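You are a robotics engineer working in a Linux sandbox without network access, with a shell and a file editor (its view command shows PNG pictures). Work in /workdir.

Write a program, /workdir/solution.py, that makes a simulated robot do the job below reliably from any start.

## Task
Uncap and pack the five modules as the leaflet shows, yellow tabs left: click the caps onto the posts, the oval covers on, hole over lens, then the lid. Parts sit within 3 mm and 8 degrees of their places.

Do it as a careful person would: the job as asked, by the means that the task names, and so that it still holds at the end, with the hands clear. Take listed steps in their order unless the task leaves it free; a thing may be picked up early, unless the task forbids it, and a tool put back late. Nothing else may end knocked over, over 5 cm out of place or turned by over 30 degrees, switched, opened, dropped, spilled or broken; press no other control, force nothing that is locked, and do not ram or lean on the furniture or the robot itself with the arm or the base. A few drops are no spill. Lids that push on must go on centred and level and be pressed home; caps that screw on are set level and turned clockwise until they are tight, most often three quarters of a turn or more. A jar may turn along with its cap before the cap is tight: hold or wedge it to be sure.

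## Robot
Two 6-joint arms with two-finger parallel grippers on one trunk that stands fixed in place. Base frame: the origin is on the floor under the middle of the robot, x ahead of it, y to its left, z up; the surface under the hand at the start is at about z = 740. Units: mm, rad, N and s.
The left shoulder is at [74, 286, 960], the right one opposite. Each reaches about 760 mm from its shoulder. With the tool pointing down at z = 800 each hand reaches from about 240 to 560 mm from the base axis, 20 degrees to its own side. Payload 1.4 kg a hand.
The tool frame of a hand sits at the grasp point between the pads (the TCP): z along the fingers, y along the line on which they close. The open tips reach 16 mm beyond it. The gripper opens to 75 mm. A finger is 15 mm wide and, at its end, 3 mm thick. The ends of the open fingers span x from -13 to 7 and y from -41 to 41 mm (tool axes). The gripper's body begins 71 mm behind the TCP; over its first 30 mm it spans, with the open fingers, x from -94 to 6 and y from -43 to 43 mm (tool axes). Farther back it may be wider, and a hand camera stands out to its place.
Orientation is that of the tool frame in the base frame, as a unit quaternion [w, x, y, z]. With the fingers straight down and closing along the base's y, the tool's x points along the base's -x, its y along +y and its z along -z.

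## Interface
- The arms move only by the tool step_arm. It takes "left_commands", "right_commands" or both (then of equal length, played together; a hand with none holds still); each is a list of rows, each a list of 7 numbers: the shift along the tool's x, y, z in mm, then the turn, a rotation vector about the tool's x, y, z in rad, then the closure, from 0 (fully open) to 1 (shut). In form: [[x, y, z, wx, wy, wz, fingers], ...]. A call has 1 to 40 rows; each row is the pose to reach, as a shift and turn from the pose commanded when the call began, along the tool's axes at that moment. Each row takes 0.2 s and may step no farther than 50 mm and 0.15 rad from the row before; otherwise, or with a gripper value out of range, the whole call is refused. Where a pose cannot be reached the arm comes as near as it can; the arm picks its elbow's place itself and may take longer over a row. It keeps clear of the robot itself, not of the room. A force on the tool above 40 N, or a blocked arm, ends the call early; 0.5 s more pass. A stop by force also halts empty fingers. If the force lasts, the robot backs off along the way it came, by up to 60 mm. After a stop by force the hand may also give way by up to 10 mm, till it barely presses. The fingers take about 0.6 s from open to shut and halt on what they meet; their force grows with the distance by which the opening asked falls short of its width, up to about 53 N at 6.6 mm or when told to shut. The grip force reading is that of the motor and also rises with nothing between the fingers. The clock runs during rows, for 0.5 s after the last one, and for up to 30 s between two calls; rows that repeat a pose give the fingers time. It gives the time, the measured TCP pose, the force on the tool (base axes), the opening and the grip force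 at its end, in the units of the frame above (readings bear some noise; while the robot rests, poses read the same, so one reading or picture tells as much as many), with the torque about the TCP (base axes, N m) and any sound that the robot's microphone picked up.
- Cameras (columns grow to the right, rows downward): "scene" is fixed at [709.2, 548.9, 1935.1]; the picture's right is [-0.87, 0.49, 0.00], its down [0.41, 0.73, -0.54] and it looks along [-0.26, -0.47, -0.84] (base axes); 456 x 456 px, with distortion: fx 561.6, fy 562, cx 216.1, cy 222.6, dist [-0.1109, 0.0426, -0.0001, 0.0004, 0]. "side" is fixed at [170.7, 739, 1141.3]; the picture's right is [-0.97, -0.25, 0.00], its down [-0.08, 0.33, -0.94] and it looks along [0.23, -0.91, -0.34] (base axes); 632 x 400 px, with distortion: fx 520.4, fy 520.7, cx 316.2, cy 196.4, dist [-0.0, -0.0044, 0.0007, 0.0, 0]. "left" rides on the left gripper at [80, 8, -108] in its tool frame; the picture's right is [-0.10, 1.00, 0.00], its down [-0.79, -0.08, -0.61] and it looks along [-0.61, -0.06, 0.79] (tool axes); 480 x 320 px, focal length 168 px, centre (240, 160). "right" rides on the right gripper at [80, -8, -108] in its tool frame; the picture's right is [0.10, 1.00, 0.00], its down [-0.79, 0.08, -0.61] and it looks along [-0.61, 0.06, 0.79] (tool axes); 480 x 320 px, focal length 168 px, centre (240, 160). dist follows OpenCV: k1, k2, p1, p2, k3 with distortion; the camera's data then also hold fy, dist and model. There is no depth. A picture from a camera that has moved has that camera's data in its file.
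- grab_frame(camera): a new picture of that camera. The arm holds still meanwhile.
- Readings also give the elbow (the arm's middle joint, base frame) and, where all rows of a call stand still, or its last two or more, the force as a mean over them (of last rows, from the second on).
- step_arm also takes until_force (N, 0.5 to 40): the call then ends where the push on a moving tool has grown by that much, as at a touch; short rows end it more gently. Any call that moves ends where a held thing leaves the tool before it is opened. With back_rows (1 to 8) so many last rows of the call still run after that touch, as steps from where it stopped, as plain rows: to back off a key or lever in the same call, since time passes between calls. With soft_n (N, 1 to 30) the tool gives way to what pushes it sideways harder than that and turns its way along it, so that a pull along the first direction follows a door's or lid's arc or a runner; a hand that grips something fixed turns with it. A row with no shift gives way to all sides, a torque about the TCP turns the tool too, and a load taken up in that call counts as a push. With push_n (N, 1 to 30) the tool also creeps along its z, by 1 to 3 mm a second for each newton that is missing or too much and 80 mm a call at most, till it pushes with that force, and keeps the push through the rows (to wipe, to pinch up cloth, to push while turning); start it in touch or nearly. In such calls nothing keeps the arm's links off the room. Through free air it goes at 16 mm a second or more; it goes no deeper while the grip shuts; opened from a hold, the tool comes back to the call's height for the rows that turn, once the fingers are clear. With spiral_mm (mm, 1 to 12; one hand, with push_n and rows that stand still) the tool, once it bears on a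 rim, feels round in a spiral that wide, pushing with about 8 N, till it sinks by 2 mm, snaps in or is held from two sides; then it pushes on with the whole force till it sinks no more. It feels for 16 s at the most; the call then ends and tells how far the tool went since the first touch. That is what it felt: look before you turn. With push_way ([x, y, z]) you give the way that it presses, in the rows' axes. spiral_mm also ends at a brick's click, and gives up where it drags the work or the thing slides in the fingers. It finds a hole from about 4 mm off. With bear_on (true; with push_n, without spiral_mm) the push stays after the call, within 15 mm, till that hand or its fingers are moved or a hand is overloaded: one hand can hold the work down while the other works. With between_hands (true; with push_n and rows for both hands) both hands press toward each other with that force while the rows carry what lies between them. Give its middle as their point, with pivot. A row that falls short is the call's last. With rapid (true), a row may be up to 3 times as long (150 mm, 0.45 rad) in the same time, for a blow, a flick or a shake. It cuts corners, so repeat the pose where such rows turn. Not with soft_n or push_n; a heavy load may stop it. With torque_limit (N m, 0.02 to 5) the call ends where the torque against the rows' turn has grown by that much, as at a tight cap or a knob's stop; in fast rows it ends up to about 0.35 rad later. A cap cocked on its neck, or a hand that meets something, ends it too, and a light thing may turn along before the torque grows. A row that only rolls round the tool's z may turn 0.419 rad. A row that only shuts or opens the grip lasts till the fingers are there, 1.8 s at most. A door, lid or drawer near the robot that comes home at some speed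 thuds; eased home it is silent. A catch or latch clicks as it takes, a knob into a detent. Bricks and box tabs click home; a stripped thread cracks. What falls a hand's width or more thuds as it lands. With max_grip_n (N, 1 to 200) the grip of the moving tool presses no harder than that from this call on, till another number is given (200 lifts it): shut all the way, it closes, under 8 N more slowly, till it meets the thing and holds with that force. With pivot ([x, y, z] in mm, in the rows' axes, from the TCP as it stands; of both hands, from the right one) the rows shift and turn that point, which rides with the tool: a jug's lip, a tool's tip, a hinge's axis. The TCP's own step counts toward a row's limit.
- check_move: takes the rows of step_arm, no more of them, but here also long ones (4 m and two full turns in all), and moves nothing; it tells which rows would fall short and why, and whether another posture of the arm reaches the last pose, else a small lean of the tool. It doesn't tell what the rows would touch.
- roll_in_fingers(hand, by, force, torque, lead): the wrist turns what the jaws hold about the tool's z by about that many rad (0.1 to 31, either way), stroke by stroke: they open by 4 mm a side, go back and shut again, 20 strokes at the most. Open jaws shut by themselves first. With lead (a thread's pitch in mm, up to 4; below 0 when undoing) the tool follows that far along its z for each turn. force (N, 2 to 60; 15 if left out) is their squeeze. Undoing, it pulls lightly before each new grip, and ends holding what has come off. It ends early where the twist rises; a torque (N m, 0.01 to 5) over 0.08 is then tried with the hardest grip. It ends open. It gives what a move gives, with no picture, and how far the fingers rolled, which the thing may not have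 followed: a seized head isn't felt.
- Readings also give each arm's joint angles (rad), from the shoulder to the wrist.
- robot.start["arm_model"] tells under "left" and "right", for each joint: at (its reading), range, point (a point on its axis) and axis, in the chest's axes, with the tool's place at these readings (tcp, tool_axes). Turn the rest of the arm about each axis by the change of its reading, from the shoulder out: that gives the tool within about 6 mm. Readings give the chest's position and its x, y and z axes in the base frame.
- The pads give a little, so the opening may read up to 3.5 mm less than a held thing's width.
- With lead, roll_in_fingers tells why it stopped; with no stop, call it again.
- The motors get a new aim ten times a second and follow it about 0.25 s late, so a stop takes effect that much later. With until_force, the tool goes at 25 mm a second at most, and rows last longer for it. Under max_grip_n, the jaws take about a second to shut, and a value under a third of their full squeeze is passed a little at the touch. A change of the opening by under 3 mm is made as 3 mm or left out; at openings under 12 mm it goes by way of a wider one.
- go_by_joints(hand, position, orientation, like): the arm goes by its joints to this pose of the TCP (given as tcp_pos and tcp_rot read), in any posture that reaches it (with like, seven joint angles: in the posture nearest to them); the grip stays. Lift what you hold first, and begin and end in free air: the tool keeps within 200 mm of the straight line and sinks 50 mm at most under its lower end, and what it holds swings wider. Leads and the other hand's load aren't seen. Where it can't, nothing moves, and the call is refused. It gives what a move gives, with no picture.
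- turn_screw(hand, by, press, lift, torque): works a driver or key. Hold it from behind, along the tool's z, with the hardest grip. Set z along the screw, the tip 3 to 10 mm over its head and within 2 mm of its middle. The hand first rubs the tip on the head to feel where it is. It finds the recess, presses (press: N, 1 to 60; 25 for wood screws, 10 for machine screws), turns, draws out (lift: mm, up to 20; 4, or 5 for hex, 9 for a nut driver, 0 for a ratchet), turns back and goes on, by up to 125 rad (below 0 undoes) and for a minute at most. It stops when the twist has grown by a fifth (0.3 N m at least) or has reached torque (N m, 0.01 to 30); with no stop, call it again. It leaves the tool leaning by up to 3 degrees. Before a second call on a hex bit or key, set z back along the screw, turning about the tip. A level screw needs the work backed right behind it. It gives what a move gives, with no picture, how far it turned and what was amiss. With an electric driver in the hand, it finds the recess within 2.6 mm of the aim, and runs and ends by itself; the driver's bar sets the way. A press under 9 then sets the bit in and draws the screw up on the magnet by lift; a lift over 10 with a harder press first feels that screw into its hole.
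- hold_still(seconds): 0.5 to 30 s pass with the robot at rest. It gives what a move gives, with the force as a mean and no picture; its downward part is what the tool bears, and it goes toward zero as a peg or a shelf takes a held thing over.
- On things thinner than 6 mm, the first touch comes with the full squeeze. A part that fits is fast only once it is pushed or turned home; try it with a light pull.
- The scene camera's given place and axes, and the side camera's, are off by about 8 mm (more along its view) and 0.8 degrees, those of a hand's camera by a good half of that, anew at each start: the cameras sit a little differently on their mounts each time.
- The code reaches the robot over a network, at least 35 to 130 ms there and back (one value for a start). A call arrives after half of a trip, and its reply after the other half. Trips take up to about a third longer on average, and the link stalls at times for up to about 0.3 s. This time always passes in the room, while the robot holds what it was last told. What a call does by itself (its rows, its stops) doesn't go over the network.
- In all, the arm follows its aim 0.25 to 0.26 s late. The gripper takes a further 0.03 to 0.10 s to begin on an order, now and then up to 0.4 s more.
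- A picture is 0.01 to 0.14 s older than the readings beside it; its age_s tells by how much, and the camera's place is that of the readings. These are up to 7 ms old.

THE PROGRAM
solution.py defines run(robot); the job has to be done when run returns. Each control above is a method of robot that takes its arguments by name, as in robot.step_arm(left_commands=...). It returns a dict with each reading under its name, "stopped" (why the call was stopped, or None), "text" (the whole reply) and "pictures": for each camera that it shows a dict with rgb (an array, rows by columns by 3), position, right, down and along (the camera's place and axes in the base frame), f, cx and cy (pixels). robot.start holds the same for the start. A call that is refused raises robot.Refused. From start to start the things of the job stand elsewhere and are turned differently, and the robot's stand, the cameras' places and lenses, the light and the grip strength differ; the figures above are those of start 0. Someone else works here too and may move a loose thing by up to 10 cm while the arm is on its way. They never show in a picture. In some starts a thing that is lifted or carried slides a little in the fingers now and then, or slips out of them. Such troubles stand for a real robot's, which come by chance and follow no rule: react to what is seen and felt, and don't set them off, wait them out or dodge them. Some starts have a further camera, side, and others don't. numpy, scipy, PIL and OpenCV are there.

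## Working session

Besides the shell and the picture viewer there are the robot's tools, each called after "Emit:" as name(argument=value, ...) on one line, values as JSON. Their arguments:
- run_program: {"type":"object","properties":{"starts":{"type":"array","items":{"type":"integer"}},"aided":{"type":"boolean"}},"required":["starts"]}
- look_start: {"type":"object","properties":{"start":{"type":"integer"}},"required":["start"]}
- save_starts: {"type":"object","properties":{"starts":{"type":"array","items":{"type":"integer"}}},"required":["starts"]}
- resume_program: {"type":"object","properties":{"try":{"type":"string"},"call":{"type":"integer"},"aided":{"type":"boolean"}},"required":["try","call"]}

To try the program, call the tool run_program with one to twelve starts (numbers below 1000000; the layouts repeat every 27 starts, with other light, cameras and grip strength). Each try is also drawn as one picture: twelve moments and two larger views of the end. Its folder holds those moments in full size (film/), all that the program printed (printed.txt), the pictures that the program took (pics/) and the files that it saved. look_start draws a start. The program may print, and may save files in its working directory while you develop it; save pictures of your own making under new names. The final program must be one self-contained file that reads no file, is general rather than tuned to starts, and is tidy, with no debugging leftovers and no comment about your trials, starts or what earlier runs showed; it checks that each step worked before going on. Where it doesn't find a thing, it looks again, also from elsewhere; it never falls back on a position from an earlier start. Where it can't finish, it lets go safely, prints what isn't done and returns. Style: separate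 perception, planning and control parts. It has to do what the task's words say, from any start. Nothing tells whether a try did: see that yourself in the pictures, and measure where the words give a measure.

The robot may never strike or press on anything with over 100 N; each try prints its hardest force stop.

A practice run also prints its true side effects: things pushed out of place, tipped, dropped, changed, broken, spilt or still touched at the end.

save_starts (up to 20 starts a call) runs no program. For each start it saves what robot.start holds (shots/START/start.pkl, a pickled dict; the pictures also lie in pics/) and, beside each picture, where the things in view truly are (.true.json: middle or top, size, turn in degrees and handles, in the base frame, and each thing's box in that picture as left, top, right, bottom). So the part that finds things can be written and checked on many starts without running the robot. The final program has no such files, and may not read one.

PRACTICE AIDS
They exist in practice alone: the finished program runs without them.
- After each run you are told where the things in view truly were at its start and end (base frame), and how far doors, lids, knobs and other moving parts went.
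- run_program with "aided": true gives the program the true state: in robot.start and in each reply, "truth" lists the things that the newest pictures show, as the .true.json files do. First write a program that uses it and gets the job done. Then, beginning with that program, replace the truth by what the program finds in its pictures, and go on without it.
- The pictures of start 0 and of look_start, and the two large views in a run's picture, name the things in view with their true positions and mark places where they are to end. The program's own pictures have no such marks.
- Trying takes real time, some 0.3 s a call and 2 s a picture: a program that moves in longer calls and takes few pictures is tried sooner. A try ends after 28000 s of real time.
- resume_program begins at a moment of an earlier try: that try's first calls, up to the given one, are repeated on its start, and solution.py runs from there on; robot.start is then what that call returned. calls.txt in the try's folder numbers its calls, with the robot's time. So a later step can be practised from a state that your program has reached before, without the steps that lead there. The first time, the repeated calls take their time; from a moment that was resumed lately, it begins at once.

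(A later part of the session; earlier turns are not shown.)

```bash
cd /workdir && cat src/e_plan.py
```

```text
# ======================================================================================
# Planning: grasps, places and ways
# ======================================================================================

SAFE_Z = TABLE_Z + 50.0         # only the leaflet and the robot reach higher than this
ROBOT_BODY = [Block(pose([0, 0, 780]), 163, 700, 75)] + [Block(pose([60, y, 850]), 70, 70, 210, 70) for y in (-300, 300)]
TABLE = Block(pose([0, 0, TABLE_Z - 200]), 2000, 2000, 200)
FINGER_SECTIONS = [(16, -7, 2.0), (10, -12, 3.4), (2, -18, 4.6), (-8, -26, 6.2), (-18, -35, 9), (-30, -45, 14),
                   (-45, -58, 20), (-66, -94, 23)]       # z, x of the slanted edge, thickness
FINGER_POINTS = np.array([(x, side * y, z, side) for z, edge, thickness in FINGER_SECTIONS for side in (-1, 1)
                          for x in np.linspace(edge, 6.6, 3) for y in (0, thickness)])
BODY_POINTS = np.vstack([grid([-94, -44, 6], [-45, 0, 45], [-75, -110]), grid([-85, -5], [-40, 40], [-160, -210]),
                         [(x, y, z) for x, z in ((71, -115), (89, -101), (85, -132), (102, -119)) for y in (-22, 22)]])
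HAND_POINTS = np.vstack([FINGER_POINTS, np.column_stack([BODY_POINTS, np.zeros(len(BODY_POINTS))])])
TIP_CORNER = np.array([7.0, 0.0, 16.0])
FLIP = pose(axes=rotation([np.pi, 0, 0]))


class Trouble(Exception):
    """A step did not go as planned."""


class Lost(Trouble):
    """A thing is no longer where it was thought to be."""

    def __init__(self, thing, how):
        super().__init__(f"the {thing.kind.name} {how}")
        self.thing = thing


MISHAPS = (Trouble, ArithmeticError, IndexError, ValueError, np.linalg.LinAlgError)


def hand_points(tools, width):
    local = HAND_POINTS[:, :3] + np.multiply.outer(np.asarray(width, float) / 2, HAND_POINTS[:, 3])[..., None] * [0, 1, 0]
    return local @ np.swapaxes(tools[..., :3, :3], -1, -2) + tools[..., None, :3, 3]


def hand_blocks(arm):
    """The hand, and the wrist behind it, as obstacles for the other arm."""
    return [Block(arm.tool @ pose([-12, 0, -20]), 19, arm.width / 2 + 8, 36),
            Block(arm.tool @ pose([-44, 0, -250]), 52, 55, 230), Block(arm.tool @ pose([55, 0, -136]), 50, 22, 36)]


def top_grasp(yaw, lean, low, along=0.0):
    """The tool's pose in the frame of a thing that it takes from above, tips down to the height low."""
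    axes = tool_axes(yaw, lean)
    behind = 7.0 * (1 - lean / (45 * DEG))
    return pose(np.array([along - behind * np.cos(yaw), -behind * np.sin(yaw), low]) - axes @ TIP_CORNER, axes)


def under_grasp(yaw, lean, height):
    """The tool's pose in the frame of a thing that it takes from below, the middle of its tips at this height."""
    return pose([0, 0, height]) @ FLIP @ pose(axes=tool_axes(yaw, lean)) @ pose([0, 0, -14])


def hook(kind, holds):
    """The tilt with which a load enters its seat: a cover leads with the end that is away from the camera."""
    angle = 9 * DEG * (kind is COVER) * np.sign(holds[..., 1, 0])
    return pose(axes=rotation(np.multiply.outer(angle, [1.0, 0, 0])))


class Grasps:
    """Ways to hold a thing: the tool's poses in its frame before and after closing, the openings and costs."""

    def __init__(self, kind, grips, gaps, costs, holds=None):
        self.kind, self.grips, self.gaps, self.costs = kind, grips, gaps, costs
        on_ends = np.abs(kind.askew(grips)) > 60 * DEG
        self.holds = np.where(on_ends[..., None, None], grips, kind.squared(grips)) if holds is None else holds
        self.openings, self.widths = kind.width(grips) + 2 * gaps, kind.width(self.holds)

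    def __getitem__(self, index):
        return Grasps(self.kind, self.grips[index], self.gaps[index], self.costs[index], self.holds[index])

    def fit_to_seat(self, mount):
        """Whether the thing is held square and deep enough, and a lid so that the camera sees both its ends."""
        kind, holds = self.kind, self.holds
        fit = (np.abs(kind.askew(self.grips)) < 6.5 * DEG) & (apply(holds, [TIP_CORNER])[:, 0, 2] < kind.height - 4.5)
        if kind.oval:
            fit &= self.widths < 2 * kind.waist[0] + 0.55
        if kind is LID:
            ends = apply(inverse(holds @ mount), grid([-92, 92], [0], [kind.height]))
            fit &= (ends[..., 1] > -0.85 * ends[..., 2]).all(1) & (np.abs(holds[:, 0, 3]) < 45)
        return fit

    @classmethod
    @functools.cache
    def of(cls, kind, tight=False):
        """Grasps from above. The tight ones open less, take a cover by its upper edge, or tilt away to the side."""
        leans = np.arange(-22.5 * DEG if kind.long else 0, kind.steepest, 7.5 * DEG)
        yaws, offsets = ([0, np.pi], span(75, 15)) if kind.long else (np.arange(24) * 15 * DEG, [0])
        gaps = [6.0, 3.5] if not tight else [5.0] if kind is LID else [3.0, 1.5]
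        raises = [0, 3.5] if tight and kind is COVER else [0]
        sways = np.array([-11, -6, 6, 11]) * DEG if tight and kind is LID else [0]
        yaw, lean, along, gap, up, sway = grid(yaws, leans, offsets, gaps, raises, sways).T
        grips = np.array([top_grasp(*values) for values in zip(yaw, lean, 0 * up, along)])
        grips = pose(np.outer(kind.low + up + 15 * np.abs(sway), UP), rotation(np.outer(sway, [1, 0, 0]))) @ grips
        askew = np.abs(kind.askew(grips)) / (45 * DEG)
        costs = (1.5 * (lean / (45 * DEG)) ** 2 + 0.3 * (lean < 0) + (along / 50) ** 2 + np.minimum(2.5 * askew ** 2, 2.0)
                 + 0.2 * (6 - gap) + 0.3 * up + 200 * sway ** 2)
        return cls(kind, grips, gap, costs)[(askew < 1.01) | (askew > 1.99)]

    @classmethod
    def held(cls, arm):
        grips = inverse(arm.load_pose)[None]
        held = cls(arm.load.kind, grips, np.array([3.5]), np.zeros(1), grips)
        held.widths = np.array([arm.width])
        return held

    @classmethod
    def on_top(cls, kind):
        """Poses in which the shut finger tips stand on the middle of the thing's top."""
        yaw, lean = grid(np.arange(24) * 15 * DEG, np.array([0, -10, 10, 20, 30]) * DEG).T
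        axes = np.array([tool_axes(*values) for values in zip(yaw, lean)])
        tips = np.column_stack([7 * np.sign(lean), 0 * lean, 16 + 0 * lean])
        grips = pose(kind.height * UP - (axes @ tips[..., None])[..., 0], axes)
        return cls(kind, grips, -kind.width(grips) / 2, 3 * np.abs(lean))

    @classmethod
    def facing(cls, kind, held):
        """Grasps from the far side of a thing that is held with this grip, the fingers crossed."""
        closing = np.arctan2(held[1, 1], held[0, 1])
        if held[2, 2] < 0:
            grips = [under_grasp(turn - closing, lean, 5.0) for turn, lean in grid([0, np.pi], [-30 * DEG, -20 * DEG])]
        else:
            grips = [top_grasp(turn + closing, lean, kind.low + 2) for turn, lean in grid([0, np.pi], [0, 15 * DEG])]
        return cls(kind, np.array(grips), np.full(4, 10.0), np.zeros(4))


class Carry:
    """A plan to carry a thing: the arm, its grasp, and the pose in which the thing is set down."""

    def __init__(self, cost=np.inf, arm=None, grasp=None, goal=None, final=False):
        self.cost, self.arm, self.grasp, self.goal, self.final = cost, arm, grasp, goal, final


def equal_poses(kind, frame):
    """The poses in which a thing is as good as in this one."""
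    return frame @ pose(axes=rotation(np.arange(0, TURN - 0.01, kind.period or 15 * DEG)[:, None] * UP))


class Planner:
    def __init__(self, scene, arms):
        self.scene, self.arms = scene, arms

    def other(self, arm):
        return self.arms[arm is self.arms[0]]

    # ---- costs

    @staticmethod
    def strain(arm, tools):
        """Zero for a pose that is easy to reach, infinite for one that is not within reach."""
        q, short = arm.rough_joints(tools)
        margin = arm.chain.margin(q)
        return np.where((short > 0) | (margin < 0.08), np.inf, 4 * np.maximum(0.4 - margin, 0))

    @staticmethod
    def gaps(tools, width, blocks):
        """For each block and each pose, the distance between the hand and that block."""
        points = hand_points(tools, width)
        gaps = np.full((len(blocks), len(tools)), 99.0)
        for k, block in enumerate(blocks):
            near = block.distance(tools[:, :3, 3]) < 250
            gaps[k, near] = block.distance(points[near]).min(-1)
        return gaps

    def crowding(self, tools, width, thing, floor):
        """The cost of the hand's nearness to anything but the thing and the floor that it stands on."""
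        higher = [block for block in self.scene.floors() if TABLE_Z + 2 * block.half[2] > floor + 3]
        gaps = self.gaps(tools, width, self.scene.blocks([thing]) + higher)
        body = apply(tools, BODY_POINTS)
        headroom = np.min([block.distance(body).min(-1) for block in self.scene.blocks([thing]) + [TABLE]], axis=0)
        cost = (np.maximum(1 - gaps / 5, 0) ** 2).sum(0) * 2.5 + np.maximum(1 - headroom / 20, 0) ** 2 * 3
        return np.where((gaps.min(0) < -2) | (headroom < 4), np.inf, cost)

    def cramped(self, arm, tools, width=40.0):
        """The cost of the hand's nearness to the robot's body, which the robot judges by its own readings."""
        true, read = (self.gaps(frames, width, ROBOT_BODY).min(0) for frames in (tools, arm.chain.forward(arm.rough_joints(tools)[0])))
        return np.where((true < 10) | (read < 14), np.inf, np.maximum(28 - read, 0) / 3)

    def take_costs(self, arm, thing, grasps):
        tools = thing.level @ grasps.grips
        costs = grasps.costs + np.maximum(self.strain(arm, tools), self.strain(arm, raised(tools, 45)))
        fair = np.isfinite(costs)
        costs[fair] += self.crowding(tools[fair], grasps.openings[fair], thing, thing.place[2])
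        fair = np.isfinite(costs)
        costs[fair] += np.max([self.cramped(arm, raised(tools[fair], height), grasps.openings[fair]) for height in (0, 25)], axis=0)
        return costs

    def put_costs(self, arm, thing, grasps, goals):
        """For each grasp, the cost of setting the thing down in the best of the goals, and that goal."""
        tools = goals @ grasps.holds[:, None]
        entering = raised(goals @ (hook(thing.kind, grasps.holds) @ grasps.holds)[:, None], 10)
        costs = np.max([self.strain(arm, frames) for frames in (tools, entering, raised(tools, 45))], axis=0)
        beyond = costs > np.sort(costs, axis=1)[:, [min(len(goals) - 1, 7)]]
        fair = np.isfinite(costs) & ~beyond
        widths = np.broadcast_to(grasps.widths[:, None] + 7, costs.shape)
        costs[fair] += self.crowding(tools[fair], widths[fair], thing, goals[0, 2, 3])
        costs[fair] += self.cramped(arm, tools[fair])
        costs[beyond | ~grasps.fit_to_seat(arm.mount)[:, None]] = np.inf
        return costs.min(1), goals[costs.argmin(1)]

    # ---- carrying

    def free_spots(self, thing):
        """Poses on the table or in a tray with room all round."""
        half_x, half_y, _ = thing.kind.size
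        yaws = np.arange(0, thing.kind.period or 0.01, 15 * DEG) if thing.kind.long else [0]
        spots = step_pose(grid(np.arange(275, 540, 20.0), span(400, 20), [TABLE_Z + 9], [0], [0], yaws))
        outline = apply(spots, stack(rounded_box(half_x, half_y, 0, 8.0), [(0, 0)])[0])
        room = np.min([block.distance(outline * [1, 1, 0] + [0, 0, z]).min(-1) for z in (TABLE_Z + 3, TABLE_Z + 10)
                       for block in self.scene.blocks([thing]) + self.scene.floors()[-1:]], axis=0)
        spots = spots[(room > 16) & (outline[..., 0].min(-1) > 235)]
        spots[:, 2, 3] = [self.scene.floor_at(place) for place in spots[:, :3, 3]]
        return spots, 0.5 * np.maximum(1 - room[(room > 16) & (outline[..., 0].min(-1) > 235)] / 32, 0)

    def takings(self, thing):
        """The arms that can take the thing, or the one that has it, with their grasps and costs."""
        for arm in self.arms:
            if arm.load is thing:
                return [(arm, Grasps.held(arm), np.zeros(1))]
        options = []
        for grasps in (Grasps.of(thing.kind), Grasps.of(thing.kind, tight=True)):
            for arm in (arm for arm in self.arms if arm.load is None):
                costs = self.take_costs(arm, thing, grasps)
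                if np.isfinite(costs).any():
                    options.append((arm, grasps[np.isfinite(costs)], costs[np.isfinite(costs)]))
            if any(costs.min() < 3 for _, _, costs in options):
                break
        return options

    def lift(self, thing):
        """The easiest way to pick the thing up."""
        return min((Carry(costs.min(), arm, grasps[costs.argmin()]) for arm, grasps, costs in self.takings(thing)),
                   key=lambda plan: plan.cost, default=Carry())

    def direct(self, thing, seat, takings):
        best = Carry()
        for arm, grasps, costs in takings:
            more, goals = self.put_costs(arm, thing, grasps, equal_poses(thing.kind, seat))
            k = (costs + more).argmin()
            if costs[k] + more[k] < best.cost:
                best = Carry(costs[k] + more[k], arm, grasps[k], goals[k], True)
        return best

    def relay(self, thing, seat, takings):
        """Set the thing down on a free spot, from where it is easy to bring to its seat."""
        spots, narrow = self.free_spots(thing)
        chosen = np.argsort(narrow + np.linalg.norm(spots[:, :3, 3] - seat[:3, 3], axis=1) / 400)[:60]
        turns = np.array([0, np.pi]) if thing.kind.long else np.arange(0, TURN, 20 * DEG)
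        frames = (spots[chosen, None] @ pose(axes=rotation(turns[:, None] * UP))).reshape(-1, 4, 4)
        grasps, onward = Grasps.of(thing.kind), np.full(len(frames), 12.0)
        grasps = grasps[grasps.gaps > 5]
        for arm in self.arms:
            costs = grasps.costs + self.put_costs(arm, thing, grasps, equal_poses(thing.kind, seat))[0]
            good = np.argsort(costs)[:24]
            onward = np.minimum(onward, (costs[good] + self.strain(arm, frames[:, None] @ grasps.grips[good])).min(1))
        onward += np.repeat(narrow[chosen] + np.arange(len(chosen)) / 200, len(turns))
        best = Carry()
        for arm, grasps, costs in takings:
            good = np.argsort(costs)[:24]
            total = onward[:, None] + costs[good] + self.strain(arm, frames[:, None] @ grasps.holds[good])
            spot, k = np.unravel_index(np.argsort(total, axis=None)[:200], total.shape)
            tools = frames[spot] @ grasps.holds[good[k]]
            total = total[spot, k] + self.crowding(tools, grasps.widths[good[k]] + 7, thing, TABLE_Z) + self.cramped(arm, tools)
            n = total.argmin()
            if total[n] < best.cost:
                best = Carry(total[n], arm, grasps[good[k[n]]], frames[spot[n]])
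        return best

    def carry(self, thing, seat):
        """The next leg of the thing's way to its seat."""
        takings = self.takings(thing)
        plan = self.direct(thing, seat, takings)
        if plan.cost > 4.0:
            detour = self.relay(thing, seat, takings)
            plan = detour if detour.cost + 2.5 < plan.cost else plan
        return plan

    def parking(self, arm):
        """The nearest free spot on which the arm can set its load down."""
        thing, grasps = arm.load, Grasps.held(arm)
        spots, narrow = self.free_spots(thing)
        turns = np.array([0, np.pi]) if thing.kind.long else np.arange(0, TURN, 20 * DEG)
        frames = (spots[:, None] @ pose(axes=rotation(turns[:, None] * UP))).reshape(-1, 4, 4)
        tools = frames @ grasps.holds[0]
        costs = np.repeat(narrow, len(turns)) + self.strain(arm, tools) + np.linalg.norm((tools - arm.tool)[:, :3] @ [50, 0, 0, 1], axis=1) / 200
        good = np.argsort(costs)[:100]
        costs = costs[good] + self.crowding(tools[good], grasps.widths[0] + 7, thing, TABLE_Z) + self.cramped(arm, tools[good])
        if not np.isfinite(costs).any():
            raise Trouble(f"there is no room to set the {thing.kind.name} down")
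        return frames[good[costs.argmin()]]

    def touch_spot(self, arm, goal):
        """A bare place on or before the plate, where the load can be stood for a moment, or None."""
        places = apply(self.scene.plate, grid([-37.0, -135.0], span(100, 11.25), [0]))
        frames = pose([[*place[:2], self.scene.floor_at(place)] for place in places], goal[:3, :3])
        tools, blocks = frames @ inverse(arm.load_pose), self.scene.blocks([arm.load])
        outline = apply(frames, stack(rounded_box(*arm.load.kind.size, 4.0), [(0, 2)])[0])
        room = np.min([block.distance(outline).min(-1) for block in blocks + self.scene.floors()[:-1]], axis=0)
        costs = self.strain(arm, tools) + self.crowding(tools, arm.width, arm.load, TABLE_Z + PLATE_TOP)
        costs += np.maximum(1 - room / 8, 0) + np.linalg.norm((frames - goal)[:, :3, 3], axis=1) / 100
        costs += np.where(room < 2.5, np.inf, self.cramped(arm, tools))
        return frames[costs.argmin()] if costs.min() < 6 else None

    def over_tray(self, arm):
        """A tool pose that holds the lid before the red of a tray, or None."""
        if not self.scene.trays:
            return None
        steps = step_pose(grid(span(40, 20), span(40, 20), [38], [0], [0], np.arange(0, TURN, 15 * DEG)))
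        costs, tools = [], []
        for frame, half in self.scene.trays:
            tools.append(frame @ steps @ inverse(arm.load_pose))
            eye, ends = (tools[-1] @ arm.mount)[:, None, :3, 3], apply(frame @ steps, grid([-92, 92], [-25, 25], [19]))
            behind = eye + (ends - eye) * (eye[..., 2:] - TABLE_Z - TRAY_FLOOR) / (eye - ends)[..., 2:]
            outside = np.maximum(Block(frame, *half, 40).distance(behind + 8 * UP) + 15, 0)
            costs.append((outside * (100 / np.linalg.norm(ends - eye, axis=2)) ** 3).sum(1) / 10)
        costs, tools = np.concatenate(costs), np.concatenate(tools)
        costs += self.strain(arm, tools) + self.cramped(arm, tools) + np.linalg.norm(tools[:, :3, 0] - arm.tool[:3, 0], axis=1) / 4
        costs[self.gaps(tools, arm.width, self.scene.blocks([arm.load])).min(0) < 10] = np.inf
        return tools[costs.argmin()] if np.isfinite(costs.min()) else None

    def press(self, thing):
        """The best way to set the finger tips on the thing's top."""
        grasps = Grasps.on_top(thing.kind)
        options = [(arm, self.take_costs(arm, thing, grasps)) for arm in self.arms if arm.load is None]
        return min((Carry(costs.min(), arm, grasps[costs.argmin()]) for arm, costs in options if np.isfinite(costs).any()),
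                   key=lambda plan: plan.cost, default=Carry())

    def meeting(self, holder, takes):
        """Where in the air the other hand can best take the holder's load: its pose and which grip."""
        taker, upright = self.other(holder), inverse(holder.load_pose)[2, 2] < 0
        toward = holder.chain.mirror * (1 if upright else -1)
        x, bearing, tilt, spin = grid([340, 380], span(40 * DEG, 10 * DEG), np.arange(55, 100, 7.5) * DEG,
                                      np.arange(0, TURN, 10 * DEG)).T
        axes = rotation(np.outer(bearing, UP)) @ rotation(np.outer(-toward * tilt, [1, 0, 0])) @ rotation(np.outer(spin, UP))
        frames = pose(np.column_stack([x, 0 * x, 870 + 0 * x]), axes)
        held = self.strain(holder, frames @ inverse(holder.load_pose))
        frames, held = frames[np.isfinite(held)], held[np.isfinite(held)]
        back = pose([0, 0, -60 if upright else 60])
        total = held[:, None] + takes.costs + np.maximum(self.strain(taker, frames[:, None] @ takes.grips),
                                                         self.strain(taker, frames[:, None] @ back @ takes.grips))
        place, k = np.unravel_index(np.argsort(total, axis=None)[:200], total.shape)
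        total, blocks = total[place, k], self.scene.blocks([holder.load]) + [TABLE] + ROBOT_BODY
        for tools in (frames[place] @ inverse(holder.load_pose), frames[place] @ takes.grips[k], frames[place] @ back @ takes.grips[k]):
            total += 4 * np.maximum(1 - self.gaps(tools, 45.0, blocks).min(0) / 30, 0) ** 2
        if not len(total) or total.min() > 8:
            raise Trouble("the hands find no place to meet")
        return frames[place[total.argmin()]], takes[k[total.argmin()]]

    def square_grip(self, arm, kind, place, grip):
        """The grip, turned about the thing's axis so that the pads meet its flat sides well enough."""
        turns = span(180 * DEG, 5 * DEG)
        grips = pose(axes=rotation(turns[:, None] * UP)) @ grip
        tools = np.array([place @ grips, place @ pose(60 * UP) @ grips])
        costs = self.strain(arm, tools).max(0) + 0.5 * np.abs(turns) + (kind.askew(grips) / (25 * DEG)) ** 2
        blocks = self.scene.blocks(self.scene.things) + self.scene.floors() + [TABLE] + ROBOT_BODY
        return grips[(costs + 4 * np.maximum(1 - self.gaps(tools[0], 40.0, blocks).min(0) / 30, 0) ** 2).argmin()]

    # ---- looking

    def view(self, arm, target, distance, turn=0.0, lean=0.0, off=16 * DEG):
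        """A tool pose from which the camera sees the target, as near to the wishes as may be, or None."""
        turns, leans = grid(span(90 * DEG, 15 * DEG), np.arange(-20, 51, 5) * DEG).T
        bearing = np.arctan2(*(target - arm.chain.base)[1::-1])
        tilt = rotation(np.outer(leans, [np.sin(bearing), -np.cos(bearing), 0]))
        axes = tilt @ rotation(np.outer(bearing + turns, UP)) @ FINGERS_DOWN
        tools = pose(target - distance * axes @ [-np.sin(off), 0, np.cos(off)] - axes @ arm.mount[:3, 3], axes)
        costs = self.strain(arm, tools) + self.cramped(arm, tools) + np.abs(turns - turn) + 2 * np.abs(leans - lean)
        blocks = self.scene.blocks([arm.load]) + ROBOT_BODY + hand_blocks(self.other(arm))
        costs[(self.gaps(tools, arm.width, blocks).min(0) < 20) | (hand_points(tools, arm.width)[..., 2].min(-1) < SAFE_Z - 10)] = np.inf
        return tools[costs.argmin()] if np.isfinite(costs.min()) else None

    def square_on(self, arm, target):
        """The turn of a view that looks straight across the plate."""
        return yaw_of(self.scene.plate) - np.arctan2(*(target - arm.chain.base)[1::-1])

    def side_views(self, arm, tool):
        """Poses above and beside a grasp, the best first, for a close look at the thing."""
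        tools = raised(tool, 60) @ pose([[0, 35, 0], [0, -35, 0], [-45, 0, 0], [0, 0, 0]])
        gaps = self.gaps(tools, 60.0, self.scene.blocks(self.scene.things) + ROBOT_BODY).min(0)
        costs = np.minimum(self.strain(arm, tools) + self.cramped(arm, tools), 50) + np.maximum(15 - gaps, 0)
        order = np.argsort(costs + [0, 0, 1.5, 2])
        return tools[order[:max(np.count_nonzero(costs < 12), 1)]]

    # ---- ways

    def lowest(self, arm, tools):
        points = hand_points(tools, arm.width)[..., 2].min(-1)
        return points if arm.load is None else np.minimum(points, apply(tools @ arm.load_pose, arm.load.kind.shape.corners)[..., 2].min(-1) - 8)

    def aloft(self, arm, tools):
        return shifted(tools, np.maximum(SAFE_Z - self.lowest(arm, tools), 0)[..., None] * UP)

    def route(self, arm, goal):
        """Postures that take the hand up, across and down to the goal, clear of everything."""
        here, there = self.aloft(arm, arm.tool), self.aloft(arm, goal)
        first, last = arm.joints_for(here)[0], arm.joints_for(there)[0]
        blocks = self.scene.blocks(self.scene.things) + ROBOT_BODY + hand_blocks(self.other(arm))
        enough = min(15.0, self.gaps(np.array([here, there]), arm.width, blocks).min() - 1)
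        detours = [[]] + [[arm.joints_for(arm.station(bearing, radius, height))[0] * [1, 1, 1, 1, 1, 0] + share * np.eye(6)[5]
                           for bearing, share in stops]
                          for radius, height in ((330, 860), (280, 950))
                          for stops in ([((first[0] + last[0]) / 2, (first[5] + last[5]) / 2)], [(first[0], first[5])],
                                        [(last[0], last[5])], [(first[0], first[5]), (last[0], last[5])])]
        best, widest = None, -np.inf
        for stops in detours:
            knots = [first, *stops, last]
            path = np.vstack([np.linspace(a, b, int(np.abs(b - a).max() / 0.09) + 2)[1:] for a, b in zip(knots[:-1], knots[1:])])
            tools = arm.tool_at(path, 0.0)
            sagging = self.lowest(arm, tools) < SAFE_Z - 1
            tools = self.aloft(arm, tools)
            path[sagging] = arm.joints_for(tools[sagging])[0] if sagging.any() else path[sagging]
            gap = min(self.gaps(tools, arm.width, blocks).min(), self.gaps(arm.chain.forward(path), arm.width, ROBOT_BODY).min())
            if gap > widest:
                best, widest = path, gap
            if gap >= enough:
                break
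        if widest < min(enough, 0):
            raise Trouble(f"the {arm.side} hand finds no free way")
        ends = [arm.joints_for(between(a, b, np.linspace(0, 1, int(abs(b[2, 3] - a[2, 3]) / 20) + 2)[1:]))[0]
                for a, b in ((arm.tool, here), (there, goal))]
        return np.vstack([ends[0], best, ends[1]])
```

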